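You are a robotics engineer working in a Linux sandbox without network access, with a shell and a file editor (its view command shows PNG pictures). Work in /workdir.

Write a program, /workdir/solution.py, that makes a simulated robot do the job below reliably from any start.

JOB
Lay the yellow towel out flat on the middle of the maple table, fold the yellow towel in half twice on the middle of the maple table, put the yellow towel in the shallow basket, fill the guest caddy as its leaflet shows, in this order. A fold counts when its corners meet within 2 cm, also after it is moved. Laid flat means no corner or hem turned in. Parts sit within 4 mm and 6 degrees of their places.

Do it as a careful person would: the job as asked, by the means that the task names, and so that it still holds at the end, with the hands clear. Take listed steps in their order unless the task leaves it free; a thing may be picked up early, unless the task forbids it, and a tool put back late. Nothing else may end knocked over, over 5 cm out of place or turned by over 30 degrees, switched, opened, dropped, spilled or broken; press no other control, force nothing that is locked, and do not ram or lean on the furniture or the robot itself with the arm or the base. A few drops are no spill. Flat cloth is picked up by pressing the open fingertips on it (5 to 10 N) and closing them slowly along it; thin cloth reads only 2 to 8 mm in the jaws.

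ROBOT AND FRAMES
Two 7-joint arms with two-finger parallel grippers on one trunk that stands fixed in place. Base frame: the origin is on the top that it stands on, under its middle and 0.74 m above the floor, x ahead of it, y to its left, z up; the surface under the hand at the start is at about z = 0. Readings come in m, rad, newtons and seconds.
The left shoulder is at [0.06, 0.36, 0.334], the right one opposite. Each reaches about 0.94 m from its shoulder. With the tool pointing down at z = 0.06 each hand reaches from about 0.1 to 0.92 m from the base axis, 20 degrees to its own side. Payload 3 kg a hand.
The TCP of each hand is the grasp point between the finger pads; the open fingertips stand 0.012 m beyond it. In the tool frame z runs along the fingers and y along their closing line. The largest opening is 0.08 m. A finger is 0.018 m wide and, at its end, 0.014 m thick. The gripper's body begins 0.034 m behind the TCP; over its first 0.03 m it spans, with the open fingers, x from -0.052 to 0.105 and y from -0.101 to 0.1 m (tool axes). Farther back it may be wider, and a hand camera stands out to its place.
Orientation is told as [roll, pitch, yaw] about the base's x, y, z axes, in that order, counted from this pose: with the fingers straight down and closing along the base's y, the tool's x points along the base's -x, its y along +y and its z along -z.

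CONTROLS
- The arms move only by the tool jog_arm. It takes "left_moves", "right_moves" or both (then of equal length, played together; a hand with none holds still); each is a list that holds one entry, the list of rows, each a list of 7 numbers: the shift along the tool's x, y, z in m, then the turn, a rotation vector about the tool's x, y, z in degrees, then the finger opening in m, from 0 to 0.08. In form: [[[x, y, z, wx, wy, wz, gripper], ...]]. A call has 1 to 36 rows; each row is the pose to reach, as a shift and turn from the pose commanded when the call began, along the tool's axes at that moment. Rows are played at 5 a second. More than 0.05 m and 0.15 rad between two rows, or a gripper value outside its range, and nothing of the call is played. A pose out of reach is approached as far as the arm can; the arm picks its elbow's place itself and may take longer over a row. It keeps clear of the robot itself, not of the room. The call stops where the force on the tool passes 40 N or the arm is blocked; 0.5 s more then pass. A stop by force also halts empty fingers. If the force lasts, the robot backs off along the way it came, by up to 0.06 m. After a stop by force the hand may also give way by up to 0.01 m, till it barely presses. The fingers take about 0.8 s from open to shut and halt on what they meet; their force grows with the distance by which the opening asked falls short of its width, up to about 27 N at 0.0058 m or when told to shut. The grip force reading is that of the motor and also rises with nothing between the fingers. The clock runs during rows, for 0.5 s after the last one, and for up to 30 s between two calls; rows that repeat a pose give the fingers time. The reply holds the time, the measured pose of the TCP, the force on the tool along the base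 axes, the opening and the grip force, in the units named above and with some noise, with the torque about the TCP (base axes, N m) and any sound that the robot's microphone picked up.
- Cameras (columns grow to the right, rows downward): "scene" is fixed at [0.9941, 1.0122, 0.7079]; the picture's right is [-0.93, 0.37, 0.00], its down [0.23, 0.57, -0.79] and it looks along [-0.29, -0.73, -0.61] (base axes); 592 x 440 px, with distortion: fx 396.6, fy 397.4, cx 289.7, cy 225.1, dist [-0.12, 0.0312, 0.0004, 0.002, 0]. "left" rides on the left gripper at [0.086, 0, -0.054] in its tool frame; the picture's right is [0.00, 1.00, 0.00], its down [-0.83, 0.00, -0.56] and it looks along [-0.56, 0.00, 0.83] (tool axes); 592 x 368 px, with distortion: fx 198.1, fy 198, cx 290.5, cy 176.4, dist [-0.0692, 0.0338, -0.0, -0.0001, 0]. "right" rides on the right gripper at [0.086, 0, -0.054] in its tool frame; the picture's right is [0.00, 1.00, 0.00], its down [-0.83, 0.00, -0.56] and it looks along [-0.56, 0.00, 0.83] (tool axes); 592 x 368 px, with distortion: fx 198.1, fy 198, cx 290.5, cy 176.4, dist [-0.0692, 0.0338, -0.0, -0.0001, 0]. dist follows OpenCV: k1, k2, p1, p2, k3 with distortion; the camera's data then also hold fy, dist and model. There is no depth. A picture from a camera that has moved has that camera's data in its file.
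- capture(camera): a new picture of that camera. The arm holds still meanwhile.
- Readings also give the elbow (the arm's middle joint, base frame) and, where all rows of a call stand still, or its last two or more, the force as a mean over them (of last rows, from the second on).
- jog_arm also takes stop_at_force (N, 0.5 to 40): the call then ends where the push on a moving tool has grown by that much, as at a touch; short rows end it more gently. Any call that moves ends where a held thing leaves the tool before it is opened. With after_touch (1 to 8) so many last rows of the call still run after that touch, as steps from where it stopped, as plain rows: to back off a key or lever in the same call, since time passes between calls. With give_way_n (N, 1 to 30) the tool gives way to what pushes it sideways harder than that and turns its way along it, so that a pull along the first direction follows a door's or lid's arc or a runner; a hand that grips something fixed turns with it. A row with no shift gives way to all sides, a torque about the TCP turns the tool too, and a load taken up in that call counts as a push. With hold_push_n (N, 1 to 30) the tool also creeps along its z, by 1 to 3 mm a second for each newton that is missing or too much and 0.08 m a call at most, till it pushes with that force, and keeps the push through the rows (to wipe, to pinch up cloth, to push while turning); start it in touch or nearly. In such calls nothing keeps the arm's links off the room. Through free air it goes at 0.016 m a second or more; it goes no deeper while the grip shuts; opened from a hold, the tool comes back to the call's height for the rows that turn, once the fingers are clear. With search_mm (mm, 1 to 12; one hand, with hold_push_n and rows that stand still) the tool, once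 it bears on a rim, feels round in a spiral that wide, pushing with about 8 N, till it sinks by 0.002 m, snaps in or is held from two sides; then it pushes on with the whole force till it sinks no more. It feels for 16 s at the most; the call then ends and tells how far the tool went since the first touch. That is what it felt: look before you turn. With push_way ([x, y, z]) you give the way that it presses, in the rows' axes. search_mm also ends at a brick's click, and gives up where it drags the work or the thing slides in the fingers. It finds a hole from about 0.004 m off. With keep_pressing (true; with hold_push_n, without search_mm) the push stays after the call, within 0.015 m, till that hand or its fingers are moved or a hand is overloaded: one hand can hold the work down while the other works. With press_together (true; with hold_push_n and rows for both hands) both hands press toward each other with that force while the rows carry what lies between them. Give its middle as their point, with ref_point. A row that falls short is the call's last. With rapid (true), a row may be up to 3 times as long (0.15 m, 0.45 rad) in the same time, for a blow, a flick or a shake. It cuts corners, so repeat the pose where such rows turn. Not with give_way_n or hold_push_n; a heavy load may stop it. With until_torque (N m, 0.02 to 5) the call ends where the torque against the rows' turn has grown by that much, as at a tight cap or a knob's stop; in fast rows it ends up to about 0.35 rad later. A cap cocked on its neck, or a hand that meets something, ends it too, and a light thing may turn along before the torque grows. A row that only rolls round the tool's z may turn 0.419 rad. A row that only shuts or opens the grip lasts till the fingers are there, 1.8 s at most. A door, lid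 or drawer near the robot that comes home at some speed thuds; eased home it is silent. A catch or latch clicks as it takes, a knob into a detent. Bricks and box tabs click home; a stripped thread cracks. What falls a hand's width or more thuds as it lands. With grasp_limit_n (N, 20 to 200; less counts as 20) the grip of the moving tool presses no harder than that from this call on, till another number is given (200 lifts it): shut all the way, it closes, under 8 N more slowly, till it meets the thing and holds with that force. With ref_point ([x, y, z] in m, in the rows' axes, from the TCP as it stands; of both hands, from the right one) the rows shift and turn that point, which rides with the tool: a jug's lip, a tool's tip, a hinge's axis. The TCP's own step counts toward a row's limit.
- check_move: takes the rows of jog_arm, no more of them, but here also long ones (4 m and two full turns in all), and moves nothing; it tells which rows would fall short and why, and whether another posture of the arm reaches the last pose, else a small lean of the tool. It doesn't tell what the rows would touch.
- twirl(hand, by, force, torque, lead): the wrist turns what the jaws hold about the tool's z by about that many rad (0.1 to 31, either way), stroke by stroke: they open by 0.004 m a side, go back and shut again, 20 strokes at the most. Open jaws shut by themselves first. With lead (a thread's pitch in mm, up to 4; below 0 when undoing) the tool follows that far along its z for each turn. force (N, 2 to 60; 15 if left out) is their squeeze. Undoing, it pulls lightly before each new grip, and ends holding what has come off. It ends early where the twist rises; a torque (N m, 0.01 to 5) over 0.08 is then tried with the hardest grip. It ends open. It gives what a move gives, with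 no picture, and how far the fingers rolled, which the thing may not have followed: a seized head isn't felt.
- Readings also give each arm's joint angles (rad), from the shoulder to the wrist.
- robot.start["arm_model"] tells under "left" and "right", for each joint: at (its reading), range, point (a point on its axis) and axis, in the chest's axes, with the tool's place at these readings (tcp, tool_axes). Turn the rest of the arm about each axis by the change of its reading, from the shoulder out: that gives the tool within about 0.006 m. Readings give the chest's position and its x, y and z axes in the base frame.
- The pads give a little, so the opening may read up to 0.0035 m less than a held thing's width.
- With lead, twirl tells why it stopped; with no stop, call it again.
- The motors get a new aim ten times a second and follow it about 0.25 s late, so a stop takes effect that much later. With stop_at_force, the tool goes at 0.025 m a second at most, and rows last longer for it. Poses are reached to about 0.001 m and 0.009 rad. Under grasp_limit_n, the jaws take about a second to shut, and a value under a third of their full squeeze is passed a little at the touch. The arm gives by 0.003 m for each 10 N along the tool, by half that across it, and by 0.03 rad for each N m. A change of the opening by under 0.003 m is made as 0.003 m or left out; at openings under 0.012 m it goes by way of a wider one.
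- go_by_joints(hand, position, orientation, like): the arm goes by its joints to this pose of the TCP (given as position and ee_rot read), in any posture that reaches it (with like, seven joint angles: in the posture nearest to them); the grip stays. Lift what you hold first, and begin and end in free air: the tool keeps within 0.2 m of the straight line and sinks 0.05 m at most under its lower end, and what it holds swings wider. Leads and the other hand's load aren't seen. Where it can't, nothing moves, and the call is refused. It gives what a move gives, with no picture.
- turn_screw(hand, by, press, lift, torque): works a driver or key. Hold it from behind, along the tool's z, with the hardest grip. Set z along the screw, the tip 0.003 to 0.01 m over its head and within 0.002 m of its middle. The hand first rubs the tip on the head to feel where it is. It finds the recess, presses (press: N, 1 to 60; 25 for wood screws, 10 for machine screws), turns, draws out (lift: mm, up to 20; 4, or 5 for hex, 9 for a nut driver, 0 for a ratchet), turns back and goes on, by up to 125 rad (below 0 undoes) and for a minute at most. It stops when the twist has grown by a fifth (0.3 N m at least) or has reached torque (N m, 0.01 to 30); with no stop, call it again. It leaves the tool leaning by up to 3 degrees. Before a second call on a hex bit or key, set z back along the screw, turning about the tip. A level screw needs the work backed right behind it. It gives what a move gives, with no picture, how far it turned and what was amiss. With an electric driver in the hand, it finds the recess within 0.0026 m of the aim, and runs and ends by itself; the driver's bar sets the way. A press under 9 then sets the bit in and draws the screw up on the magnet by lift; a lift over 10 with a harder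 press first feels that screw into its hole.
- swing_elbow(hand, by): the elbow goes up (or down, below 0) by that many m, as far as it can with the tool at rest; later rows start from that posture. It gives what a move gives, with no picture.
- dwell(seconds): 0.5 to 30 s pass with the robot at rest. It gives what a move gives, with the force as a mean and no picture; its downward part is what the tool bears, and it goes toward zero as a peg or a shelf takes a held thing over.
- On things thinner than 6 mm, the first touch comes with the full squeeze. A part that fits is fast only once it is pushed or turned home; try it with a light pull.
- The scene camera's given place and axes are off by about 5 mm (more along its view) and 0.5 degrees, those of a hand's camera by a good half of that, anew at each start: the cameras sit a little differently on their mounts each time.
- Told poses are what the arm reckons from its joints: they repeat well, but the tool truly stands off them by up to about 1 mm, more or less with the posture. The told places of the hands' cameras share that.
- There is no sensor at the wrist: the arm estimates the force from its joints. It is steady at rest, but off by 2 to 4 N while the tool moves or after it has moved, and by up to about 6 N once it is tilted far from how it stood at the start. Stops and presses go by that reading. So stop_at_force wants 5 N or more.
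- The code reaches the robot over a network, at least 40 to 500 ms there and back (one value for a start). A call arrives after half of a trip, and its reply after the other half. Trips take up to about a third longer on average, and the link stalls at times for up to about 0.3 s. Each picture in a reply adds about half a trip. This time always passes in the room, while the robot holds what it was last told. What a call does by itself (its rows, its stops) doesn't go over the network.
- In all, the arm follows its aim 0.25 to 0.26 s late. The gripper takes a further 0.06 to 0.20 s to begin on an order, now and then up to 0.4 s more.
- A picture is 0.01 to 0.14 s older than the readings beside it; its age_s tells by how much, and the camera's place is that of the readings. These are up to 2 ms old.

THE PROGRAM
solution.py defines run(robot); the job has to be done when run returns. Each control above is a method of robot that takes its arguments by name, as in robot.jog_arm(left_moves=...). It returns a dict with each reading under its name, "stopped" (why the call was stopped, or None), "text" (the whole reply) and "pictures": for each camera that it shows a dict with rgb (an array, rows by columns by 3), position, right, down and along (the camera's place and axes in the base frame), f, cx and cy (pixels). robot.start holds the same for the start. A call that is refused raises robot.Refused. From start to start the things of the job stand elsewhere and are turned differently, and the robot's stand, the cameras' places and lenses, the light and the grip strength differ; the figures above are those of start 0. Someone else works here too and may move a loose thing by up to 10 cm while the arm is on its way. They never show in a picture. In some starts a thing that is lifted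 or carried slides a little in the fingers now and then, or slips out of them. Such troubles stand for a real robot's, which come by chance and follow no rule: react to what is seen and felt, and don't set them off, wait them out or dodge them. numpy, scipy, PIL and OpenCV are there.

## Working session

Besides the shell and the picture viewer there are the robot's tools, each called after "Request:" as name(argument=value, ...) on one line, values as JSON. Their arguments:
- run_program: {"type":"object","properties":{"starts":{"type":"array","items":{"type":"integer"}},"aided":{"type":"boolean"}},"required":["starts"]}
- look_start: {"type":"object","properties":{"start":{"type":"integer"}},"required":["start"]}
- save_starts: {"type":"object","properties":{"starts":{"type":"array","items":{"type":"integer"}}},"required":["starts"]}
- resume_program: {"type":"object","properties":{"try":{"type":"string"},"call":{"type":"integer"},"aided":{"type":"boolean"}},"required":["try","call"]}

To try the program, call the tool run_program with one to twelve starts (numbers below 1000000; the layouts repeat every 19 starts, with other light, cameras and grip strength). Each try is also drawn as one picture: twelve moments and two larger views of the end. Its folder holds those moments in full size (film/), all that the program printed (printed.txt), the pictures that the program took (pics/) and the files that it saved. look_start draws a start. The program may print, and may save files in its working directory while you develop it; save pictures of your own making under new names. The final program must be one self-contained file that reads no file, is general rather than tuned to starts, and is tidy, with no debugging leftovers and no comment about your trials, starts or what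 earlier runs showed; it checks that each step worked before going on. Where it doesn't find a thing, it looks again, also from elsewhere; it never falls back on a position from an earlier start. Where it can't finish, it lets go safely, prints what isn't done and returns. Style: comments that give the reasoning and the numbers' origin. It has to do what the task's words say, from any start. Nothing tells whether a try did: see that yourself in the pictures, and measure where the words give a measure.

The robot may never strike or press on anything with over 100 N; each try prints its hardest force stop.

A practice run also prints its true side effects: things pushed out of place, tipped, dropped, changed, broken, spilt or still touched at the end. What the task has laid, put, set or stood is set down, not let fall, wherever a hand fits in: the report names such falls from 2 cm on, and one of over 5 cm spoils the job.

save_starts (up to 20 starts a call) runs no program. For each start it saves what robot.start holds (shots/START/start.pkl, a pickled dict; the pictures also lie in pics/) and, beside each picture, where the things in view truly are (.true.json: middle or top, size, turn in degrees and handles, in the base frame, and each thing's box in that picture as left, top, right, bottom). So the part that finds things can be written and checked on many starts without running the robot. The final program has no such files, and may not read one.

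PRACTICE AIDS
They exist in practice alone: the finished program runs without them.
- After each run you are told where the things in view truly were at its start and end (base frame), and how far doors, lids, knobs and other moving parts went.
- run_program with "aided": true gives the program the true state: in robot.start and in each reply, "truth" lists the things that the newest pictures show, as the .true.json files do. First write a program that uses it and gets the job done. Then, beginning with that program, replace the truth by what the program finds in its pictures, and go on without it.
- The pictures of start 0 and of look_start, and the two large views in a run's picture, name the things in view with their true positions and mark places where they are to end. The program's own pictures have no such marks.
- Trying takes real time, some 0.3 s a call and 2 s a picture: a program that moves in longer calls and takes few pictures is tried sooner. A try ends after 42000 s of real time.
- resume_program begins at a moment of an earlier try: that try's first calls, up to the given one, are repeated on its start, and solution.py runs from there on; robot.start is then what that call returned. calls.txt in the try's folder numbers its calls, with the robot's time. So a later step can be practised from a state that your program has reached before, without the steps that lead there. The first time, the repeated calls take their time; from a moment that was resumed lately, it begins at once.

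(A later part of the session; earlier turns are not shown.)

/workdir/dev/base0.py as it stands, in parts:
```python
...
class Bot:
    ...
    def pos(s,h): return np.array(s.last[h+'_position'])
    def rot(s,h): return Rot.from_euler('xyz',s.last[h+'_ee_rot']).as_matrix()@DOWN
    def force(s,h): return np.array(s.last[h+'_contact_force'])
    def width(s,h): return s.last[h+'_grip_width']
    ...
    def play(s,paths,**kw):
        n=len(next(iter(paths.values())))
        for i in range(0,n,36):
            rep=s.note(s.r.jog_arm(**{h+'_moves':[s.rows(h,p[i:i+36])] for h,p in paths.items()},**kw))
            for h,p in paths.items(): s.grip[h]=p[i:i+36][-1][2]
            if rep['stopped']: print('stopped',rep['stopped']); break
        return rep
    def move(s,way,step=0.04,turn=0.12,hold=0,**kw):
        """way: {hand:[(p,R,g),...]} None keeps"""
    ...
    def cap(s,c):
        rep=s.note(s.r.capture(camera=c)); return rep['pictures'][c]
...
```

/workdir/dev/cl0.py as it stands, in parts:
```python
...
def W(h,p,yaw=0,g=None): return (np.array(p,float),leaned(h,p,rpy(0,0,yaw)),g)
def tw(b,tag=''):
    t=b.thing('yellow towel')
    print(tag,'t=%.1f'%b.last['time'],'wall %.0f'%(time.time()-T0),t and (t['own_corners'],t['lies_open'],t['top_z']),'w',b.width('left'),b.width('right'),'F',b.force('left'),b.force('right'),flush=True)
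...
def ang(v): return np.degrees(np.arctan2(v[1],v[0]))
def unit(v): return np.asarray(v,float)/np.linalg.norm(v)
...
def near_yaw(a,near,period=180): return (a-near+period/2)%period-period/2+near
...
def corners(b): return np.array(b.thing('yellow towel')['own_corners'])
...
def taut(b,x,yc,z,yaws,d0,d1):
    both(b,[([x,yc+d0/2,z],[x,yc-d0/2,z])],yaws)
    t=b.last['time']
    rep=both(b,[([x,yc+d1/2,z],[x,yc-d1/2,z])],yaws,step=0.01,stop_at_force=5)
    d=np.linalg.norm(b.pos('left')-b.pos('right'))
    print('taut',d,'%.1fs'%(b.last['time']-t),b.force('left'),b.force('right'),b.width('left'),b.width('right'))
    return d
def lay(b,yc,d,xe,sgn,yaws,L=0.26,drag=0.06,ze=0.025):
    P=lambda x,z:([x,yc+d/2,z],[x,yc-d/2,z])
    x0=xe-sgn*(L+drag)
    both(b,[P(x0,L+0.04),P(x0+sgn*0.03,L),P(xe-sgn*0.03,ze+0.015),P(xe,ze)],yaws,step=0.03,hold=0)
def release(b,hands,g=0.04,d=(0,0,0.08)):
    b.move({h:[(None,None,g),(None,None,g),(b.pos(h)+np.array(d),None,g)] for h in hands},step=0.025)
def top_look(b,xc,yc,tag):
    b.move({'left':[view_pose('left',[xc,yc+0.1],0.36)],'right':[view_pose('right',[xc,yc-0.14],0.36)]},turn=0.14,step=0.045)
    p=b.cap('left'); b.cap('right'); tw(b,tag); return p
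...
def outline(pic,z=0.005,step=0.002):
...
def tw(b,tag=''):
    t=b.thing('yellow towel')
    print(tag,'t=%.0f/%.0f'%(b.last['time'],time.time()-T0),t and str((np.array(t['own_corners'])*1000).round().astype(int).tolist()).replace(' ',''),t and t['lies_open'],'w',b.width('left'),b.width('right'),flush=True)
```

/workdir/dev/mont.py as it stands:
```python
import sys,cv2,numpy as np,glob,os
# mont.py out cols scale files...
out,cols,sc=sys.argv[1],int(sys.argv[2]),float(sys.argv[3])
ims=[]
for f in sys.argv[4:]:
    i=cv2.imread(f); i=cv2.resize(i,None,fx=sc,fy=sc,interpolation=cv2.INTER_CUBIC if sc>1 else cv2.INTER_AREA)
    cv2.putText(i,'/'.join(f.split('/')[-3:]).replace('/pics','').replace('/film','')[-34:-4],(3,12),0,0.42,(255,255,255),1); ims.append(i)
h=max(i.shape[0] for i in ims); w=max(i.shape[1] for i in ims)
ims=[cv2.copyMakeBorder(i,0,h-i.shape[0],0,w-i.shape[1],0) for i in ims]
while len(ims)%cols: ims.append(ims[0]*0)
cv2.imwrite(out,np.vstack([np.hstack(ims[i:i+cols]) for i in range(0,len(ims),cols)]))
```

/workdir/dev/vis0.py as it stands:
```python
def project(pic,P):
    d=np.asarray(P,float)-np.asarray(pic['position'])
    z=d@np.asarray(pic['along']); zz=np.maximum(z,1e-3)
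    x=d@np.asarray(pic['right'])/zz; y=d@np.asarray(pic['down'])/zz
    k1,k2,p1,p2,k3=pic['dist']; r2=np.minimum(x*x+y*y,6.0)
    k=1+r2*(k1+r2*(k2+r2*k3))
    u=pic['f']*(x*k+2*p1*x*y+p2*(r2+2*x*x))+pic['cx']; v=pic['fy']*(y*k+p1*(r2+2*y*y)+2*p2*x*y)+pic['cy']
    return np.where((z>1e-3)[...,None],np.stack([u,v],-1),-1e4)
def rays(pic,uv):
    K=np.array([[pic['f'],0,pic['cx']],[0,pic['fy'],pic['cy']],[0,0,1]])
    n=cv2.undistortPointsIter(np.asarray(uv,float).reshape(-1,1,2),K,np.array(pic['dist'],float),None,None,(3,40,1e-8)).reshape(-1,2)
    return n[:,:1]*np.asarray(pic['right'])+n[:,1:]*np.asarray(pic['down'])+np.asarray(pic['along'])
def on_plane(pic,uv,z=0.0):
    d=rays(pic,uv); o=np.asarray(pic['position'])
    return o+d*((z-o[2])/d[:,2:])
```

```bash
cd /workdir; cat dev/cl0.py; echo ------; cat dev/e5.py
```

```text
SH={'left':np.array([0.06,0.36,0.334]),'right':np.array([0.06,-0.36,0.334])}
def leaned(h,p,R,limit=0.695):
    p=np.array(p,float); d=p-SH[h]; d[2]=0; d/=np.linalg.norm(d); ax=np.cross(d,[0,0,1])
    for th in range(0,80,2):
        Q=Rot.from_rotvec(ax*np.radians(th)).as_matrix()@R
        z=Q[:,2]; w=p-0.207*z; v=w-SH[h]; u=v-z*(v@z); u/=np.linalg.norm(u)
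        if np.linalg.norm(v-0.088*u)<limit: break
    return Q
def W(h,p,yaw=0,g=None): return (np.array(p,float),leaned(h,p,rpy(0,0,yaw)),g)
def tw(b,tag=''):
    t=b.thing('yellow towel')
    print(tag,'t=%.1f'%b.last['time'],'wall %.0f'%(time.time()-T0),t and (t['own_corners'],t['lies_open'],t['top_z']),'w',b.width('left'),b.width('right'),'F',b.force('left'),b.force('right'),flush=True)
def yellow(rgb):
    l=np.log(cv2.GaussianBlur(rgb.astype(np.float32),(0,0),0.8)+8)
    return 2*l[...,1]-l[...,0]-l[...,2]
def towel_map(pic,z=0.004,res=0.002):
    X,Y=np.meshgrid(np.arange(0.2,0.8,res),np.arange(-0.5,0.8,res),indexing='ij')
    uv=project(pic,np.stack([X,Y,X*0+z],-1)).astype(np.float32)
    m=(cv2.remap(yellow(pic['rgb']),uv[...,0],uv[...,1],cv2.INTER_LINEAR)>0.42).astype(np.uint8)
    m=cv2.morphologyEx(m,cv2.MORPH_OPEN,np.ones((2,2)))
    n,lab,st,_=cv2.connectedComponentsWithStats(m)
    m=lab==1+np.argmax(st[1:,4])
    return np.c_[X[m],Y[m]]
def view_pose(h,xy,height,yaw=0,tilt=20):
    R=Rot.from_euler('z',yaw,degrees=True).as_matrix()@rpy(0,tilt,0)
    return (np.array([xy[0],xy[1],height])-R@np.array([0.086,0,-0.054]),R,0.08)
def pinch(b,spots,opening=0.04,push=7,z0=0.03):
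    """spots: {hand:(xy,yaw)}"""
    b.move({h:[W(h,[*xy,0.09],yaw,opening),W(h,[*xy,z0],yaw,opening)] for h,(xy,yaw) in spots.items()})
    b.move({h:[(np.r_[xy,0.019],None,None)] for h,(xy,yaw) in spots.items()},step=0.006)
    print('  before press',[ (b.pos(h),b.force(h)) for h in spots])
    paths={h:[(b.pos(h),b.rot(h),opening)]*5 for h in spots}
    rep=b.play(paths,hold_push_n=push)
    print('  pressed',[ (b.pos(h),b.force(h)) for h in spots],rep['text'][:200].split('time')[0])
    n=8
    paths={h:[(b.pos(h),b.rot(h),opening*(1-(i+1)/n)) for i in range(n)]+[(b.pos(h),b.rot(h),0)]*2 for h in spots}
    b.play(paths,hold_push_n=push)
    print('  closed',[ (b.pos(h),b.force(h),b.width(h)) for h in spots])
def tip_of(pts,d):
    s=pts@d; tip=pts[s>s.max()-0.003].mean(0)
    for _ in range(2):
        near=pts[np.linalg.norm(pts-tip,axis=1)<0.05]; inward=near.mean(0)-tip; inward/=np.linalg.norm(inward)
        s=near@-inward; tip=near[s>s.max()-0.002].mean(0)
    return tip,inward
def yaw_across(inward,near=0):
    a=np.degrees(np.arctan2(inward[1],inward[0]))
    return (a-near+90)%180-90+near
def ang(v): return np.degrees(np.arctan2(v[1],v[0]))
def unit(v): return np.asarray(v,float)/np.linalg.norm(v)
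def yaw_of(R): return ang(np.array([R[1,1],-R[0,1]]))
def near_yaw(a,near,period=180): return (a-near+period/2)%period-period/2+near
def pinch2(b,spots,push=6,zc=0.017):
    """spots: {hand:(xy,yaw,opening)}"""
    b.move({h:[W(h,[*xy,0.08],yaw,o),W(h,[*xy,zc+0.012],yaw,o),W(h,[*xy,zc],yaw,o)] for h,(xy,yaw,o) in spots.items()},turn=0.14)
    n=5
    paths={h:[(b.pos(h),b.rot(h),o)]*3+[(b.pos(h),b.rot(h),o*(1-(i+1)/n)) for i in range(n)] for h,(xy,yaw,o) in spots.items()}
    t=b.last['time']; f=[(b.pos(h),b.force(h)) for h in spots]
    b.play(paths,hold_push_n=push)
    print('  closed %.1fs'%(b.last['time']-t),f,[ (b.pos(h),b.force(h),b.width(h)) for h in spots])
def both(b,pts,yaws,**kw):
    return b.move({h:[W(h,p[i],yaws[i]) for p in pts] for i,h in enumerate(('left','right'))},turn=0.14,**kw)
def corners(b): return np.array(b.thing('yellow towel')['own_corners'])
def inward_at(pts,c,r=0.04):
    near=pts[np.linalg.norm(pts-c[:2],axis=1)<r]; return unit(near.mean(0)-c[:2]),len(near)*4e-6/(np.pi*r*r)
def taut(b,x,yc,z,yaws,d0,d1):
    both(b,[([x,yc+d0/2,z],[x,yc-d0/2,z])],yaws)
    t=b.last['time']
    rep=both(b,[([x,yc+d1/2,z],[x,yc-d1/2,z])],yaws,step=0.01,stop_at_force=5)
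    d=np.linalg.norm(b.pos('left')-b.pos('right'))
    print('taut',d,'%.1fs'%(b.last['time']-t),b.force('left'),b.force('right'),b.width('left'),b.width('right'))
    return d
def lay(b,yc,d,xe,sgn,yaws,L=0.26,drag=0.06,ze=0.025):
    P=lambda x,z:([x,yc+d/2,z],[x,yc-d/2,z])
    x0=xe-sgn*(L+drag)
    both(b,[P(x0,L+0.04),P(x0+sgn*0.03,L),P(xe-sgn*0.03,ze+0.015),P(xe,ze)],yaws,step=0.03,hold=0)
def release(b,hands,g=0.04,d=(0,0,0.08)):
    b.move({h:[(None,None,g),(None,None,g),(b.pos(h)+np.array(d),None,g)] for h in hands},step=0.025)
def top_look(b,xc,yc,tag):
    b.move({'left':[view_pose('left',[xc,yc+0.1],0.36)],'right':[view_pose('right',[xc,yc-0.14],0.36)]},turn=0.14,step=0.045)
    p=b.cap('left'); b.cap('right'); tw(b,tag); return p
def try_pinch(b,h,tip,inw,yaw,variants):
    for inset,o,push in variants:
        pinch2(b,{h:(tip[:2]+inset*inw,yaw,o)},push=push); b.cap(h); tw(b,'pinch %s'%((inset,o,push),))
        if b.width(h)>0.0012: return True
        b.go(h,b.pos(h)+[0,0,0.04])
    return False
from scipy import ndimage
def towel_mask(rgb):
    y=yellow(rgb); base=np.median(y[:220][(y[:220]>-0.15)&(y[:220]<0.35)])
    lab,n=ndimage.label(y>base+0.33)
    if n==0: return None
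    cnt=np.bincount(lab[y>base+0.5],minlength=n+1); cnt[0]=0
    if cnt.max()<40: return None
    return ndimage.binary_fill_holes(lab==cnt.argmax())
def outline(pic,z=0.005,step=0.002):
    m=towel_mask(pic['rgb'])
    big=cv2.resize(cv2.GaussianBlur(m.astype(np.float32),(0,0),0.7),None,fx=3,fy=3,interpolation=cv2.INTER_LINEAR)>0.5
    c=max(cv2.findContours(big.astype(np.uint8),cv2.RETR_EXTERNAL,cv2.CHAIN_APPROX_NONE)[0],key=len)[:,0]
    d=rays(pic,(c-1)/3.0); d[:,2]=np.minimum(d[:,2],-0.15); o=np.asarray(pic['position'])
    P=(o+d*((z-o[2])/d[:,2:]))[:,:2]
    P=ndimage.gaussian_filter1d(P,2,axis=0,mode='wrap')
    if cv2.contourArea(P.astype(np.float32),True)<0: P=P[::-1]
    P=np.r_[P,P[:1]]; s=np.r_[0,np.cumsum(np.linalg.norm(np.diff(P,axis=0),axis=1))]
    t=np.arange(0,s[-1],step)
    return np.c_[np.interp(t,s,P[:,0]),np.interp(t,s,P[:,1])]
def tips(P):
    """convex points of the outline: (xy, inward, angle, crookedness)"""
    def opening(k):
        a=np.roll(P,k,0)-P; c=np.roll(P,-k,0)-P
        return np.degrees(np.arctan2(c[:,0]*a[:,1]-c[:,1]*a[:,0],(a*c).sum(1)))%360
    o=(opening(6)+opening(12))/2; out=[]
    for i in np.nonzero((o==ndimage.minimum_filter1d(o,15,mode='wrap'))&(o<140))[0]:
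        side=[P[(i+s*np.arange(3,21))%len(P)] for s in(-1,1)]
        d=[unit(q[-4:].mean(0)-q[:4].mean(0)) for q in side]
        crook=max(np.abs((q-q.mean(0))@[-e[1],e[0]]).max() for q,e in zip(side,d))
        out.append((P[i],unit(d[0]+d[1]),np.degrees(np.arccos(d[0]@d[1])),crook))
    return out
def trailing(P,d):
    i=np.argmax(P@d); T=[t for t in tips(P) if t[0]@d>P[i]@d-0.012]
    if T: t=min(T,key=lambda t:abs(t[2]-85)); return t[0],t[1]
    return P[i],unit(P[(i+15)%len(P)]+P[i-15]-2*P[i])
def hang_length(b,h='left'):
    pic=b.cap('right'); m=towel_mask(pic['rgb']); p=b.pos(h)
    v,u=np.nonzero(m); d=rays(pic,np.c_[u,v]); o=np.asarray(pic['position'])
    n=unit(np.r_[(p-o)[:2],0]); Q=o+d*(((p-o)@n)/(d@n))[:,None]
    return p[2]-np.percentile(Q[:,2],0.1)
def side_view(xc,y):
    R=Rot.from_euler('x',50,degrees=True).as_matrix()@rpy(0,25,0)
    return (np.array([xc,y,0.27])-R@np.array([0.086,0,-0.054]),R,0.08)
def trail(b,xc,yc,yaw):
    y0=yc-0.13
    b.move({'left':[W('left',b.pos('left')+[0,0,0.12],yaw),W('left',[xc,y0,0.51],yaw)],'right':[(None,),side_view(xc,y0-0.33)]},step=0.045,turn=0.14,hold=2)
    L=hang_length(b); tw(b,'hang L=%.3f'%L)
    ye=min(yc+0.22,y0+0.07+L-0.06); ze=max(0.06,L-(ye-y0-0.07))
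    b.move({'left':[W('left',[xc,y0,L+0.01],yaw),W('left',[xc,y0+0.04,L-0.015],yaw),W('left',[xc,ye,ze],yaw)],'right':[(None,),(None,),view_pose('right',[xc,yc-0.10],0.28)]},step=0.035,turn=0.14)
    P=outline(b.cap('right')); tip,inw=trailing(P,np.array([0,-1.0])); tw(b,'trail tip %s %s'%(tip,inw))
    return L,tip,inw
def pinch2(b,spots,push=9,zc=0.017):
    rep=b.move({h:[W(h,[*xy,0.08],yaw,o),W(h,[*xy,zc+0.012],yaw,o),W(h,[*xy,zc],yaw,o)] for h,(xy,yaw,o) in spots.items()},turn=0.14)
    if rep['stopped'] or any(np.linalg.norm(b.pos(h)[:2]-spots[h][0])>0.01 for h in spots): raise SystemError('blocked')
    n=int(max(s[2] for s in spots.values())/0.005)
    paths={h:[(b.pos(h),b.rot(h),o)]*3+[(b.pos(h),b.rot(h),o*(1-(i+1)/n)) for i in range(n)] for h,(xy,yaw,o) in spots.items()}
    t=b.last['time']; f=[(b.pos(h)[2],b.force(h)[2]) for h in spots]
    b.play(paths,hold_push_n=push)
    print('  closed %.1fs'%(b.last['time']-t),np.array(f).ravel(),np.array([(b.pos(h)[2],b.force(h)[2],b.width(h)) for h in spots]).ravel())
def side_view(xc,y):
    R=Rot.from_euler('x',55,degrees=True).as_matrix()@rpy(0,25,0)
    return (np.array([xc,y,0.24])-R@np.array([0.086,0,-0.054]),R,0.08)
def trail(b,xc,yc,yaw):
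    y0=yc-0.16
    b.move({'left':[W('left',b.pos('left')+[0,0,0.12],yaw),W('left',[xc-0.03,y0,0.57],yaw)],'right':[(None,),side_view(xc,y0-0.36)]},step=0.048,turn=0.14,hold=1)
    L=hang_length(b); tw(b,'hang L=%.3f'%L)
    b.move({'left':[W('left',[xc-0.03,y0,L+0.035],yaw),W('left',[xc,y0+0.28,L-0.10],yaw),W('left',[xc,y0+0.40,max(0.08,L-0.22)],yaw)],'right':[(None,),(None,),view_pose('right',[xc,yc-0.12],0.28)]},step=0.04,turn=0.14)
    P=outline(b.cap('right')); tip,inw=trailing(P,np.array([0,-1.0])); tw(b,'trail tip %s %s'%(tip,inw))
    return L,tip,inw
def tw(b,tag=''):
    t=b.thing('yellow towel')
    print(tag,'t=%.0f/%.0f'%(b.last['time'],time.time()-T0),t and str((np.array(t['own_corners'])*1000).round().astype(int).tolist()).replace(' ',''),t and t['lies_open'],'w',b.width('left'),b.width('right'),flush=True)
------
def run(robot):
    global T0; T0=time.time()
    try: run2(robot)
    except SystemError as e: print(e)
def run2(robot):
    b=Bot(robot); V=[(0.028,0.045,9),(0.035,0.055,10)]
    yc=b.thing('middle of the maple table')['top'][1]-0.015; xc=0.56
    b.move({'left':[view_pose('left',[0.53,yc],0.27)],'right':[W('right',[0.5,yc-0.38,0.3],0,0.08)]},step=0.045,turn=0.14)
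    P=outline(b.cap('left'),0.015); T=tips(P)
    tip,inw,_,_=min(T,key=lambda t:abs(t[2]-85)+4000*t[3])
    y0=near_yaw(ang(inw),0)
    if not try_pinch(b,'left',tip,inw,y0,[(0.018,0.055,7),(0.03,0.06,8)]): return
    L,tip,inw=trail(b,xc,yc,np.clip(y0,-60,60))
    b.move({'left':[([xc,yc+0.17,0.08],None,None),(None,None,0.05),(None,None,0.05),([xc,yc+0.12,0.17],None,0.05)],'right':[W('right',[0.5,yc-0.42,0.3]),(None,),(None,),(None,)]},step=0.045,turn=0.14)
    y0=near_yaw(ang(inw),30)
    if not try_pinch(b,'left',tip,inw,y0,V): return
    offL=y0-ang(inw)
    L,tip,inw=trail(b,xc,yc,np.clip(y0,-60,60))
    if L<0.40: return
    y1=near_yaw(ang(inw),-30)
    if not try_pinch(b,'right',tip,inw,y1,V): return
    yaws=(near_yaw(-90+offL,-30),near_yaw(90+y1-ang(inw),30))
    b.move({'left':[(b.pos('left')+[0,0,0.05],None,None)],'right':[(b.pos('right')+[0,0,0.12],None,None)]})
    d=taut(b,0.45,yc,0.30,yaws,0.39,0.47)-0.03; b.cap('scene'); tw(b,'W')
    P2=lambda x,z:([x,yc+d/2,z],[x,yc-d/2,z])
    both(b,[P2(0.42,0.26),P2(0.52,0.18),P2(0.63,0.09),P2(0.67,0.05)],yaws,step=0.035)
    release(b,('right',))
    b.move({'right':[view_pose('right',[0.56,yc-0.08],0.30)]},turn=0.14)
    P=outline(b.cap('right')); tw(b,'W seen'); T=tips(P)
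    c=corners(b); A=int(np.argmin(np.linalg.norm(c-b.pos('left'),axis=1))); D={0:1,1:0,2:3,3:2}[A]
    tip,inw,_,_=min(T,key=lambda t:np.linalg.norm(t[0]-c[D,:2])); print('D',c[D],tip)
    if np.linalg.norm(tip-c[D,:2])>0.03 or np.linalg.norm(tip-b.pos('left')[:2])<0.25: return
    y1=near_yaw(ang(inw),0); offR=y1-ang(inw)
    if not try_pinch(b,'right',tip,inw,y1,V): return
    yaws=(near_yaw(-135+offL,0),near_yaw(135+offR,0))
    b.move({'left':[(b.pos('left')+[0,0,0.1],None,None)],'right':[(b.pos('right')+[0,0,0.1],None,None)]})
    d=taut(b,0.45,yc,0.33,yaws,0.31,0.39); b.cap('scene'); tw(b,'taut')
    lay(b,yc,d-0.012,0.69,1,yaws); tw(b,'lay'); release(b,('left','right'),d=(0.03,0,0.08))
    top_look(b,0.57,yc,'flat?')
```

```bash
cd /workdir; ls -la --time-style=full-iso runs/ | tail -8; for s in 11 3; do ls runs/009_start$s/pics/*.png | tr '\n' ' '; echo; cut -c1-220 runs/009_start$s/printed.txt; done; cat runs/009_start11/calls.txt | cut -c1-150 | tail -25
```

```text
drwxr-xr-x  4 agent agent 4096 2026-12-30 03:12:41.056418417 +0000 007_start11
drwxr-xr-x  4 agent agent 4096 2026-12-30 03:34:11.500360464 +0000 008_start11
drwxr-xr-x  4 agent agent 4096 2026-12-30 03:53:13.592309174 +0000 009_start11
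drwxr-xr-x  4 agent agent 4096 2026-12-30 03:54:17.228306316 +0000 009_start12
drwxr-xr-x  4 agent agent 4096 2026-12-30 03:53:22.548308772 +0000 009_start18
drwxr-xr-x  4 agent agent 4096 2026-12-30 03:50:59.064315216 +0000 009_start2
drwxr-xr-x  4 agent agent 4096 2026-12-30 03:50:27.868316617 +0000 009_start3
drwxr-xr-x  4 agent agent 4096 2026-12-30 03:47:53.628323543 +0000 009_start4
runs/009_start11/pics/000_left.png runs/009_start11/pics/000_right.png runs/009_start11/pics/000_scene.png runs/009_start11/pics/002_left.png runs/009_start11/pics/007_left.png runs/009_start11/pics/009_right.png runs/009_start11/pics/012_right.png runs/009_start11/pics/018_left.png runs/009_start11/pics/020_right.png runs/009_start11/pics/023_right.png runs/009_start11/pics/027_right.png runs/009_start11/pics/032_scene.png runs/009_start11/pics/037_right.png runs/009_start11/pics/042_right.png runs/009_start11/pics/047_scene.png runs/009_start11/pics/052_left.png runs/009_start11/pics/053_right.png 
  closed 11.2s [0.0172 8.8   ] [0.0175 7.2    0.0074]
pinch (0.018, 0.055, 7) t=17/154 [[521,218,3],[436,344,17],[531,362,42],[593,185,3]] 0.29 w 0.0074 0.0799
hang L=0.446 t=21/206 [[538,45,136],[507,51,424],[540,81,587],[606,105,178]] 0.09 w 0.0067 0.0799
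trail tip [0.5896 0.2046] [0.128  0.9918] t=27/278 [[590,204,9],[512,450,87],[571,482,246],[633,284,3]] 0.29 w 0.0067 0.0799
  closed 5.2s [0.0183 1.7   ] [0.0156 8.     0.0037]
pinch (0.028, 0.045, 9) t=42/399 [[590,202,16],[509,478,9],[574,374,57],[632,284,3]] 0.3 w 0.0037 0.0799
hang L=0.468 t=46/445 [[513,80,567],[550,67,184],[584,97,96],[503,44,336]] 0.1 w 0.0033 0.0799
trail tip [0.5561 0.2234] [-0.1965  0.9805] t=51/500 [[545,480,249],[527,425,3],[560,225,12],[483,462,28]] 0.27 w 0.0033 0.0799
  closed 4.5s [0.0185 4.1   ] [0.0165 8.9    0.0041]
pinch (0.028, 0.045, 9) t=60/583 [[545,480,249],[527,425,3],[560,228,18],[483,462,29]] 0.24 w 0.0033 0.0041
stopped stopped in row 5 (left hand): the force on the tool changed by as much as was asked; the commanded pose now lies on the row's line, as far along as the tool got
taut 0.46080184461436346 2.6s [-0.1 -3.8  1.1] [ 1.3  2.4 -1. ] 0.0033 0.0037
W t=69/680 [[451,517,300],[448,160,122],[447,56,302],[430,301,154]] 0.19 w 0.0033 0.0037
W seen t=77/763 [[672,503,51],[511,158,3],[670,4,28],[510,310,5]] 0.49 w 0.0033 0.0666
D [0.511 0.158 0.003] [0.5139 0.1561]
stopped stopped in row 11 (right hand): the held thing left the tool; the commanded pose is now the measured one
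  closed 5.1s [ 0.0178 -0.2   ] [0.017  3.3    0.0041]
pinch (0.028, 0.045, 9) t=85/827 [[672,503,52],[510,158,3],[656,5,23],[508,308,5]] 0.48 w 0.0033 0.0041
taut 0.3897006415185893 2.2s [-0.5  0.2  0.5] [ 2.1 -1.9  0.5] 0.003 0.0
taut t=93/896 [[432,441,330],[409,363,3],[625,292,19],[399,515,93]] 0.25 w 0.003 0.0
lay t=98/944 [[674,434,27],[397,373,6],[618,308,23],[502,428,84]] 0.32 w 0.003 0.0
flat? t=102/970 [[672,441,39],[396,371,3],[618,308,23],[494,416,71]] 0.33 w 0.0744 0.074
runs/009_start3/pics/000_left.png runs/009_start3/pics/000_right.png runs/009_start3/pics/000_scene.png runs/009_start3/pics/002_left.png runs/009_start3/pics/006_left.png runs/009_start3/pics/008_right.png runs/009_start3/pics/011_right.png runs/009_start3/pics/017_left.png runs/009_start3/pics/019_right.png runs/009_start3/pics/022_right.png runs/009_start3/pics/026_right.png runs/009_start3/pics/031_scene.png runs/009_start3/pics/036_right.png 
  closed 10.2s [ 0.0217 10.7   ] [0.0229 7.     0.008 ]
pinch (0.018, 0.055, 7) t=15/120 [[513,120,4],[447,236,3],[509,242,41],[590,75,3]] 0.29 w 0.008 0.08
hang L=0.363 t=20/168 [[529,-15,467],[495,7,201],[567,123,241],[510,15,436]] 0.14 w 0.0076 0.08
trail tip [0.5357 0.1327] [0.3216 0.9469] t=26/234 [[561,357,59],[538,133,3],[583,283,3],[534,356,38]] 0.27 w 0.0076 0.08
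  closed 9.2s [0.0176 0.6   ] [0.016 9.3   0.008]
pinch (0.028, 0.045, 9) t=44/384 [[565,348,27],[534,138,20],[583,282,3],[532,346,23]] 0.25 w 0.008 0.08
hang L=0.431 t=48/420 [[503,-41,195],[513,-15,569],[543,29,335],[602,63,107]] 0.15 w 0.006 0.08
trail tip [0.6014 0.1381] [-0.2401  0.9707] t=53/462 [[539,173,7],[544,388,216],[577,360,8],[604,138,3]] 0.38 w 0.006 0.08
  closed 8.1s [ 0.0183 -0.4   ] [0.0157 8.2    0.0056]
pinch (0.028, 0.045, 9) t=65/568 [[552,174,8],[545,388,216],[578,359,8],[605,135,3]] 0.35 w 0.006 0.0056
stopped stopped in row 4 (right hand): the held thing left the tool; the commanded pose is now the measured one
taut 0.46940002130379155 11.8s [ 1.  -1.2 -0.4] [ 1.3 -0.7 -0.3] 0.006 0.0
W t=79/697 [[372,292,3],[456,423,301],[475,367,72],[632,195,9]] 0.28 w 0.006 0.0
W seen t=88/781 [[378,307,3],[676,406,49],[464,397,10],[633,195,7]] 0.37 w 0.006 0.08
D [0.378 0.307 0.003] [0.4013 0.2881]
blocked
16 51.4 s jog_arm
17 51.5 s capture
18 55.0 s jog_arm
19 59.5 s jog_arm
20 59.6 s capture
21 60.9 s jog_arm
22 66.0 s jog_arm
23 68.6 s jog_arm
24 68.8 s capture
25 72.1 s jog_arm
26 74.7 s jog_arm
27 77.2 s jog_arm
28 77.3 s capture
29 79.8 s jog_arm
30 84.9 s jog_arm
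31 85.0 s capture
32 86.3 s jog_arm
33 90.6 s jog_arm
34 92.8 s jog_arm
35 93.0 s capture
36 97.5 s jog_arm
37 99.8 s jog_arm
38 102.0 s jog_arm
39 102.1 s capture
40 102.3 s capture
```

```bash
cd /workdir; ls runs/009_start12/pics/*.png runs/009_start18/pics/*.png runs/009_start4/pics/*.png | xargs -n1 basename | tr '\n' ' '; for s in 12 18 4; do echo; echo == $s; grep -A1 -E "closed|stopped" runs/009_start$s/printed.txt | cut -c1-160; done; python3 - <<'E'
import cv2,numpy as np
fs=['runs/009_start11/pics/018_left.png','runs/009_start11/pics/027_right.png','runs/009_start11/pics/042_right.png','runs/009_start3/pics/017_left.png','runs/009_start3/pics/026_right.png','runs/009_start11/pics/007_left.png']
ims=[cv2.resize(cv2.imread(f)[160:320,190:390],None,fx=2.6,fy=2.6,interpolation=cv2.INTER_CUBIC) for f in fs]
cv2.imwrite('v/a.png',np.vstack([np.hstack(ims[:3]),np.hstack(ims[3:])]))
E
```

```text
000_left.png 000_right.png 000_scene.png 002_left.png 007_left.png 009_right.png 012_right.png 017_left.png 020_right.png 023_right.png 027_right.png 032_scene.png 037_right.png 042_right.png 047_scene.png 052_left.png 053_right.png 000_left.png 000_right.png 000_scene.png 002_left.png 007_left.png 010_right.png 013_right.png 019_left.png 022_right.png 025_right.png 029_right.png 034_scene.png 039_right.png 044_right.png 049_scene.png 054_left.png 055_right.png 000_left.png 000_right.png 000_scene.png 002_left.png 006_left.png 008_right.png 011_right.png 017_left.png 019_right.png 022_right.png 026_right.png 031_scene.png 036_right.png 
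== 12
  closed 11.5s [0.0183 1.4   ] [0.0172 7.3    0.0084]
pinch (0.018, 0.055, 7) t=17/138 [[521,118,3],[446,243,8],[523,273,43],[593,85,3]] 0.29 w 0.0084 0.08
--
  closed 4.1s [0.0177 4.2   ] [0.0169 9.6    0.005 ]
pinch (0.028, 0.045, 9) t=40/349 [[626,105,6],[542,415,70],[545,263,25],[634,212,3]] 0.25 w 0.005 0.08
--
  closed 3.7s [0.019 2.5  ] [0.0178 8.9    0.0041]
pinch (0.028, 0.045, 9) t=57/506 [[550,372,178],[596,289,3],[533,151,3],[493,345,3]] 0.3 w 0.0049 0.0041
stopped stopped in row 4 (right hand): the force on the tool changed by as much as was asked; the commanded pose now lies on the row's line, as far along as the
taut 0.42280201040203197 1.8s [-0.2 -4.  -0.5] [ 0.3  5.  -0.2] 0.0048 0.0031
--
  closed 13.5s [0.0181 2.1   ] [0.0165 9.2    0.0038]
pinch (0.028, 0.045, 9) t=91/824 [[660,396,49],[579,68,3],[702,-83,3],[595,188,3]] 0.41 w 0.0048 0.0038
stopped stopped in row 12 (right hand): the held thing left the tool; the commanded pose is now the measured one
taut 0.3898015007667364 4.9s [ 0.3  0.  -0.9] [-1.2  0.9 -2.1] 0.0047 0.0

== 18
  closed 6.0s [0.0181 5.3   ] [0.0176 7.     0.0083]
pinch (0.018, 0.055, 7) t=12/84 [[521,118,3],[449,252,15],[517,254,30],[593,85,3]] 0.28 w 0.0083 0.0799
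--
  closed 4.4s [0.0173 2.3   ] [0.0156 9.6    0.0052]
pinch (0.028, 0.045, 9) t=39/324 [[621,103,13],[501,318,7],[592,225,33],[592,209,3]] 0.31 w 0.0052 0.0799
--
  closed 3.9s [0.0195 4.5   ] [0.0177 8.9    0.0079]
pinch (0.028, 0.045, 9) t=56/494 [[557,370,214],[581,185,36],[598,148,20],[515,432,23]] 0.3 w 0.005 0.0079
stopped stopped in row 5 (left hand): the force on the tool changed by as much as was asked; the commanded pose now lies on the row's line, as far along as the 
taut 0.46280019446841203 2.8s [ 1.3 -4.3  0.3] [0.5 5.1 0.5] 0.005 0.0076
--
  closed 8.2s [0.0174 0.2   ] [0.0155 9.     0.0041]
pinch (0.028, 0.045, 9) t=86/797 [[658,417,47],[544,42,3],[676,-74,11],[555,263,3]] 0.53 w 0.005 0.0041
stopped stopped in row 8 (right hand): the held thing left the tool; the commanded pose is now the measured one
taut 0.39000217948108956 7.3s [ 1.2 -1.1  0.2] [-0.7  1.   0.4] 0.0049 0.0

== 4
  closed 4.5s [0.0211 9.    ] [0.0217 7.2    0.0084]
pinch (0.018, 0.055, 7) t=9/71 [[509,172,9],[447,286,3],[509,292,41],[585,121,3]] 0.29 w 0.0084 0.08
--
  closed 8.0s [0.0187 6.6   ] [0.0186 9.     0.0083]
pinch (0.028, 0.045, 9) t=33/307 [[557,421,40],[480,187,11],[523,209,2],[575,399,8]] 0.26 w 0.0083 0.08
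--
  closed 8.0s [0.0185 2.    ] [0.0163 9.6    0.0046]
pinch (0.028, 0.045, 9) t=52/468 [[615,247,3],[540,434,232],[528,369,21],[512,165,3]] 0.32 w 0.0066 0.0046
stopped stopped in row 3 (right hand): the held thing left the tool; the commanded pose is now the measured one
taut 0.4709002123592641 2.1s [-0.1 -0.9 -0.1] [ 0.4  1.1 -0.4] 0.004 0.0
```

View /workdir/v/a.png

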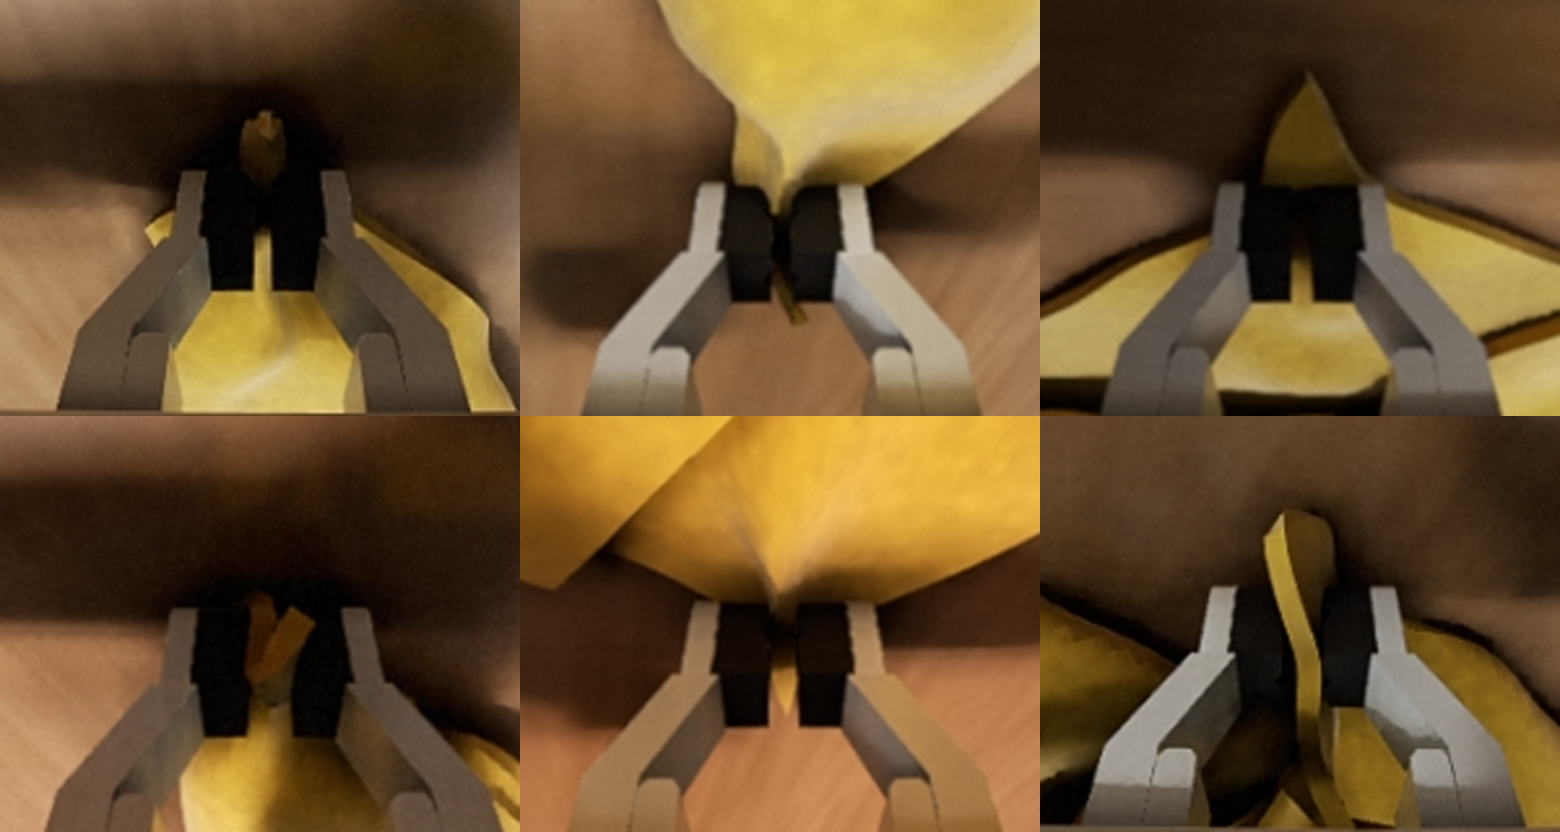

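```bash
cd /workdir; python3 - <<'E'
import cv2,numpy as np
fs=['runs/009_start11/pics/020_right.png','runs/009_start11/pics/037_right.png','runs/009_start11/pics/052_left.png','runs/009_start12/pics/012_right.png']
ims=[cv2.resize(cv2.imread(f)[0:260,130:450],None,fx=2.6,fy=2.6,interpolation=cv2.INTER_CUBIC) for f in fs]
cv2.imwrite('v/a.png',np.vstack([np.hstack(ims[:2]),np.hstack(ims[2:])]))
E
```

```text
(no output)
```

View /workdir/v/a.png

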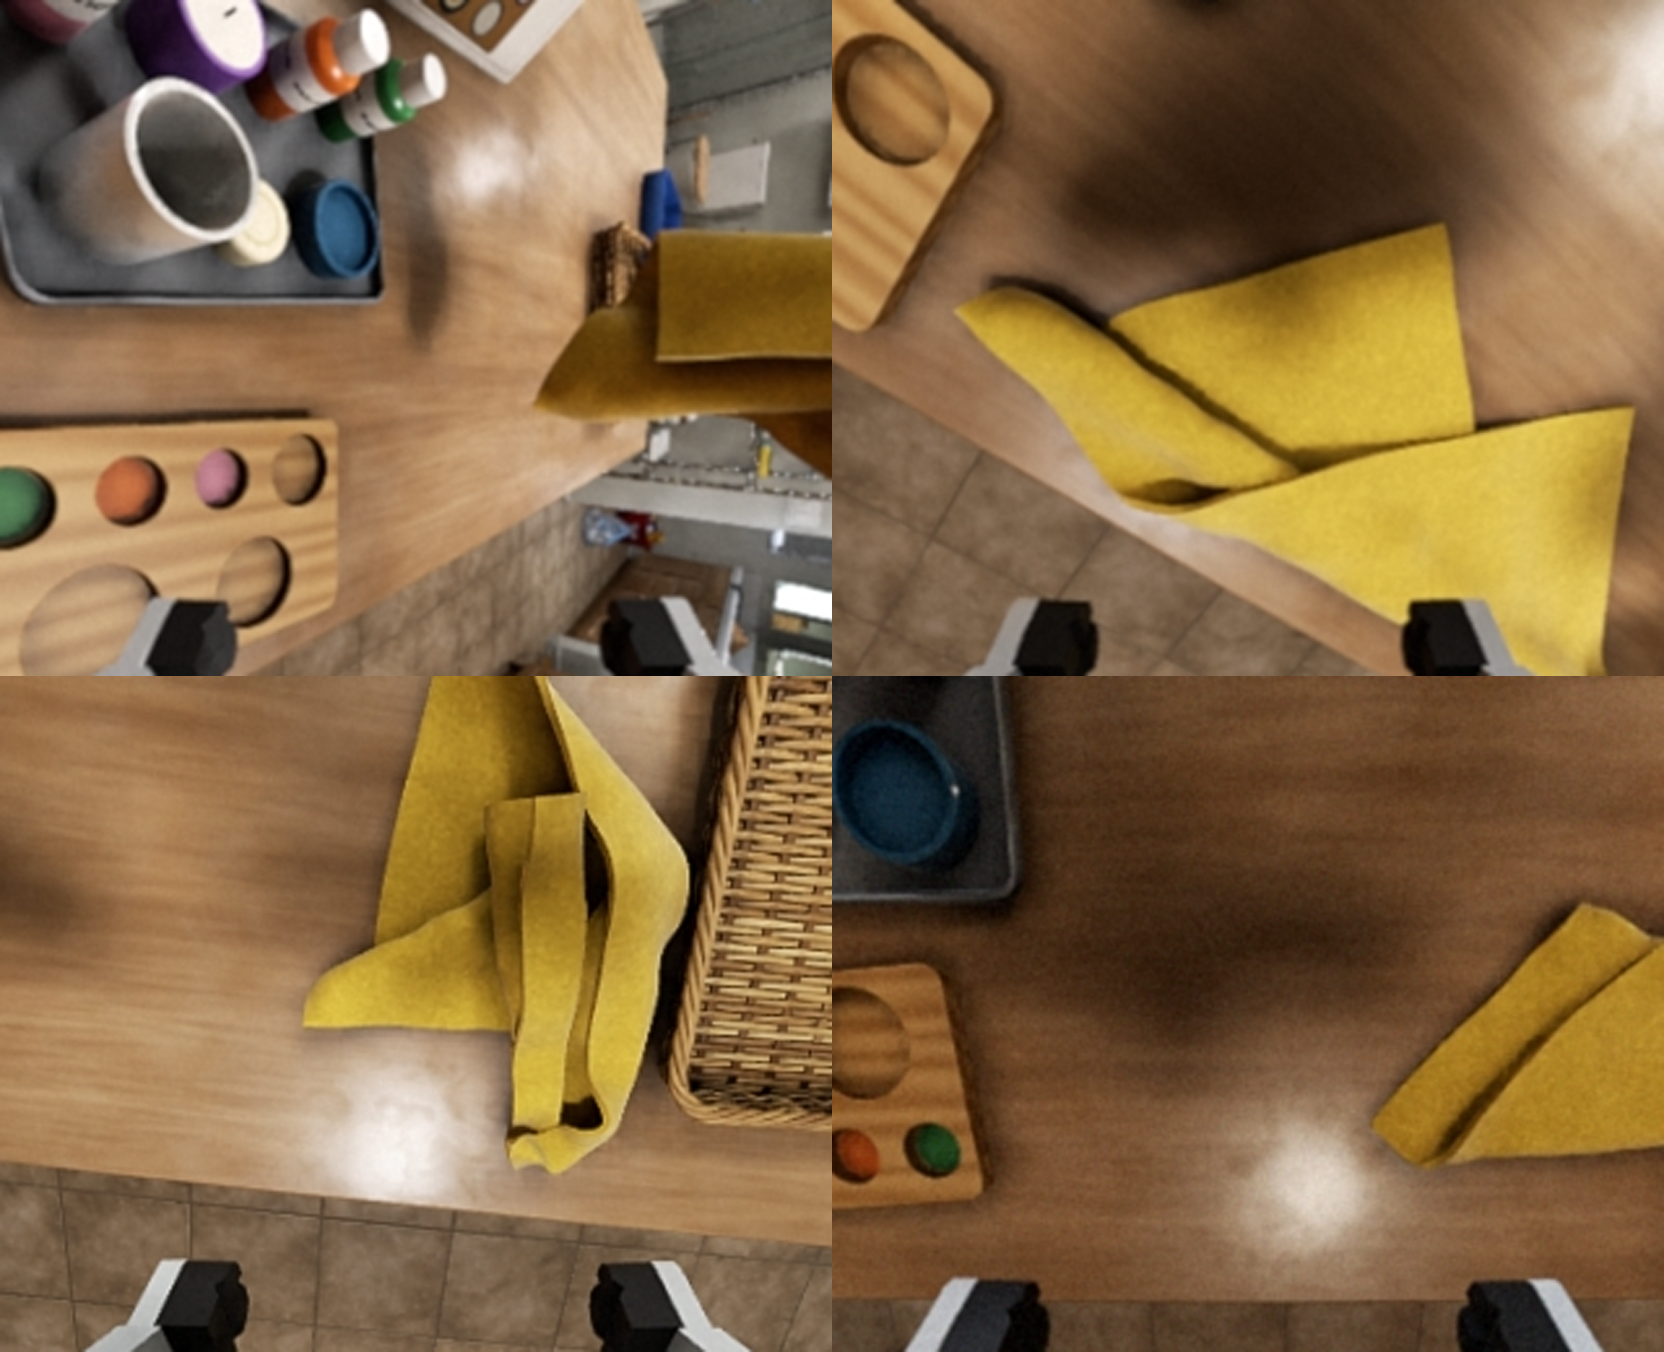

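```bash
cd /workdir; cat >> dev/cl0.py <<'E'
def tips(P):
    """convex points of the outline: (xy, inward, angle, crookedness, sides)"""
    def opening(k):
        a=np.roll(P,k,0)-P; c=np.roll(P,-k,0)-P
        return np.degrees(np.arctan2(c[:,0]*a[:,1]-c[:,1]*a[:,0],(a*c).sum(1)))%360
    o=(opening(6)+opening(12))/2; out=[]
    for i in np.nonzero((o==ndimage.minimum_filter1d(o,15,mode='wrap'))&(o<140))[0]:
        side=[P[(i+s*np.arange(3,21))%len(P)] for s in(-1,1)]
        d=[unit(q[-4:].mean(0)-q[:4].mean(0)) for q in side]
        crook=max(np.abs((q-q.mean(0))@[-e[1],e[0]]).max() for q,e in zip(side,d))
        out.append((P[i],unit(d[0]+d[1]),np.degrees(np.arccos(d[0]@d[1])),crook,d))
    return out
def pinch3(b,spots,push=8,zc=0.018,rate=0.005):
    """spots: {hand:(xy,yaw,opening)}"""
    rep=b.move({h:[W(h,[*xy,0.06],yaw,o),W(h,[*xy,zc+0.010],yaw,o),W(h,[*xy,zc],yaw,o)] for h,(xy,yaw,o) in spots.items()},turn=0.14)
    if rep['stopped'] or any(np.linalg.norm(b.pos(h)[:2]-spots[h][0])>0.01 for h in spots): raise SystemError('blocked')
    n=int(max(s[2] for s in spots.values())/rate)
    paths={h:[(b.pos(h),b.rot(h),o)]*3+[(b.pos(h),b.rot(h),o*(1-(i+1)/n)) for i in range(n)] for h,(xy,yaw,o) in spots.items()}
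    t=b.last['time']; f=[(b.pos(h)[2],b.force(h)[2]) for h in spots]
    b.play(paths,hold_push_n=push)
    print('  closed %.1fs'%(b.last['time']-t),np.array(f).ravel(),np.array([(b.pos(h)[2],b.force(h)[2],b.width(h)) for h in spots]).ravel())
E
cat > dev/e6.py <<'E'
def run(robot):
    global T0; T0=time.time()
    try: run2(robot)
    except SystemError as e: print(e)
def run2(robot):
    b=Bot(robot); yc=0.265
    P=outline(b.cap('right')); tw(b,'W seen'); T=tips(P)
    c=corners(b); A=int(np.argmin(np.linalg.norm(c-b.pos('left'),axis=1))); D={0:1,1:0,2:3,3:2}[A]
    tip,inw,_,_,sd=min(T,key=lambda t:np.linalg.norm(t[0]-c[D,:2])); print('D',c[D],tip,sd)
    sd.sort(key=lambda d:-d@(b.pos('left')[:2]-tip)); ul,us=sd
    y1=near_yaw(ang(ul),90)
    pinch3(b,{'right':(tip+0.030*us+0.016*ul,y1,0.046)}); b.cap('right'); tw(b,'pinch')
    yaws=(-45,90)
    b.move({'left':[(b.pos('left')+[0,0,0.1],None,None)],'right':[(b.pos('right')+[0,0,0.1],None,None)]}); b.cap('right'); tw(b,'lift')
    d=taut(b,0.42,yc,0.33,yaws,0.31,0.39); b.cap('scene'); b.cap('right'); b.cap('left'); tw(b,'taut')
    lay(b,yc,d-0.012,0.67,1,yaws); b.cap('right'); b.cap('left');tw(b,'lay'); release(b,('left','right'),g=0.05,d=(0.0,0,0.08))
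    top_look(b,0.57,yc,'flat?')
E
cat dev/base0.py dev/vis0.py dev/cl0.py dev/e6.py > solution.py
```

```text
(no output)
```

Request:
resume_program(try="009_start11", call=28, aided=true)

```text
start 11: the program ran to its end; ended at 109 s after 18 calls; force stops 0; side effects: none; picture: runs/010_start11/film.png
truly, at the start (base frame, m): yellow towel middle [0.537, 0.279, 0.022], its own corners [[0.521, 0.218, 0.003], [0.447, 0.337, 0.004], [0.51, 0.342, 0.041], [0.593, 0.185, 0.003]], 29% lying open; middle of the maple table top [0.46, 0.28, 0.0], turned 90.0 degrees; towel basket top [0.489, 0.637, 0.008], turned 93.0 degrees; bamboo guest caddy middle [0.644, -0.125, 0.008], turned 87.0 degrees; mini shampoo middle [0.403, -0.013, 0.043], turned 95.0 degrees; mini lotion middle [0.418, -0.168, 0.043], turned 95.0 degrees; mini body wash middle [0.408, -0.062, 0.043], turned 95.0 degrees; votive candle middle [0.413, -0.115, 0.025], turned 95.0 degrees; round guest dish middle [0.474, -0.02, 0.015], turned 95.0 degrees; guest cup middle [0.486, -0.149, 0.039], turned 95.0 degrees; round guest soap middle [0.482, -0.086, 0.015], turned 95.0 degrees; gray toiletry tray middle [0.447, -0.087, 0.007], turned 95.0 degrees; shallow basket middle [0.489, 0.637, 0.023], turned 93.0 degrees
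truly, at the end (base frame, m): yellow towel middle [0.62, 0.226, 0.01], its own corners [[0.645, 0.462, 0.025], [0.651, 0.069, 0.009], [0.459, 0.046, 0.007], [0.572, 0.226, 0.017]], 44% lying open; middle of the maple table top [0.46, 0.28, 0.0], turned 90.0 degrees; towel basket top [0.489, 0.637, 0.008], turned 93.0 degrees; bamboo guest caddy middle [0.644, -0.125, 0.008], turned 87.0 degrees; mini shampoo middle [0.403, -0.013, 0.043], turned 95.0 degrees; mini lotion middle [0.418, -0.168, 0.043], turned 95.0 degrees; mini body wash middle [0.408, -0.062, 0.043], turned 95.0 degrees; votive candle middle [0.413, -0.115, 0.025], turned 95.0 degrees; round guest dish middle [0.474, -0.02, 0.015], turned 95.0 degrees; guest cup middle [0.486, -0.149, 0.039], turned 95.0 degrees; round guest soap middle [0.482, -0.086, 0.015], turned 95.0 degrees; gray toiletry tray middle [0.447, -0.087, 0.007], turned 95.0 degrees; shallow basket middle [0.489, 0.637, 0.023], turned 93.0 degrees
W seen t=77/3 [[672,503,51],[511,158,3],[670,4,28],[510,310,5]] 0.49 w 0.0033 0.0666
D [0.511 0.158 0.003] [0.5135 0.1578] [array([0.6202, 0.7845]), array([ 0.7547, -0.6561])]
  closed 10.9s [ 0.0191 -0.2   ] [0.0154 9.     0.0041]
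pinch t=91/103 [[672,503,52],[525,148,2],[651,5,22],[510,310,5]] 0.47 w 0.0033 0.0041
lift t=92/116 [[672,504,152],[534,140,80],[622,42,27],[576,304,3]] 0.34 w 0.0033 0.0041
stopped stopped in row 5 (right hand): the force on the tool changed by as much as was asked; the commanded pose now lies on the row's line, as far along as the tool got
taut 0.37850026420070043 2.5s [-1.  -1.8  0.8] [ 1.6  4.  -0.4] 0.0033 0.0041
taut t=97/171 [[405,471,330],[414,66,301],[428,41,96],[397,228,226]] 0.21 w 0.0033 0.0041
lay t=102/222 [[655,465,26],[657,66,8],[459,46,7],[571,226,18]] 0.44 w 0.0033 0.0041
flat? t=108/253 [[645,462,25],[651,69,9],[459,46,7],[572,226,17]] 0.44 w 0.0725 0.0733
```

```bash
cd /workdir; ls runs/010_start11/pics/*.png | xargs -n1 basename | tr '\n' ' '; python3 dev/mont.py v/a.png 3 1.0 $(ls runs/010_start11/pics/*.png | tail -9)
```

```text
039_right.png 040_right.png 044_right.png 046_right.png 050_scene.png 051_right.png 052_left.png 054_right.png 055_left.png 060_left.png 061_right.png 
```

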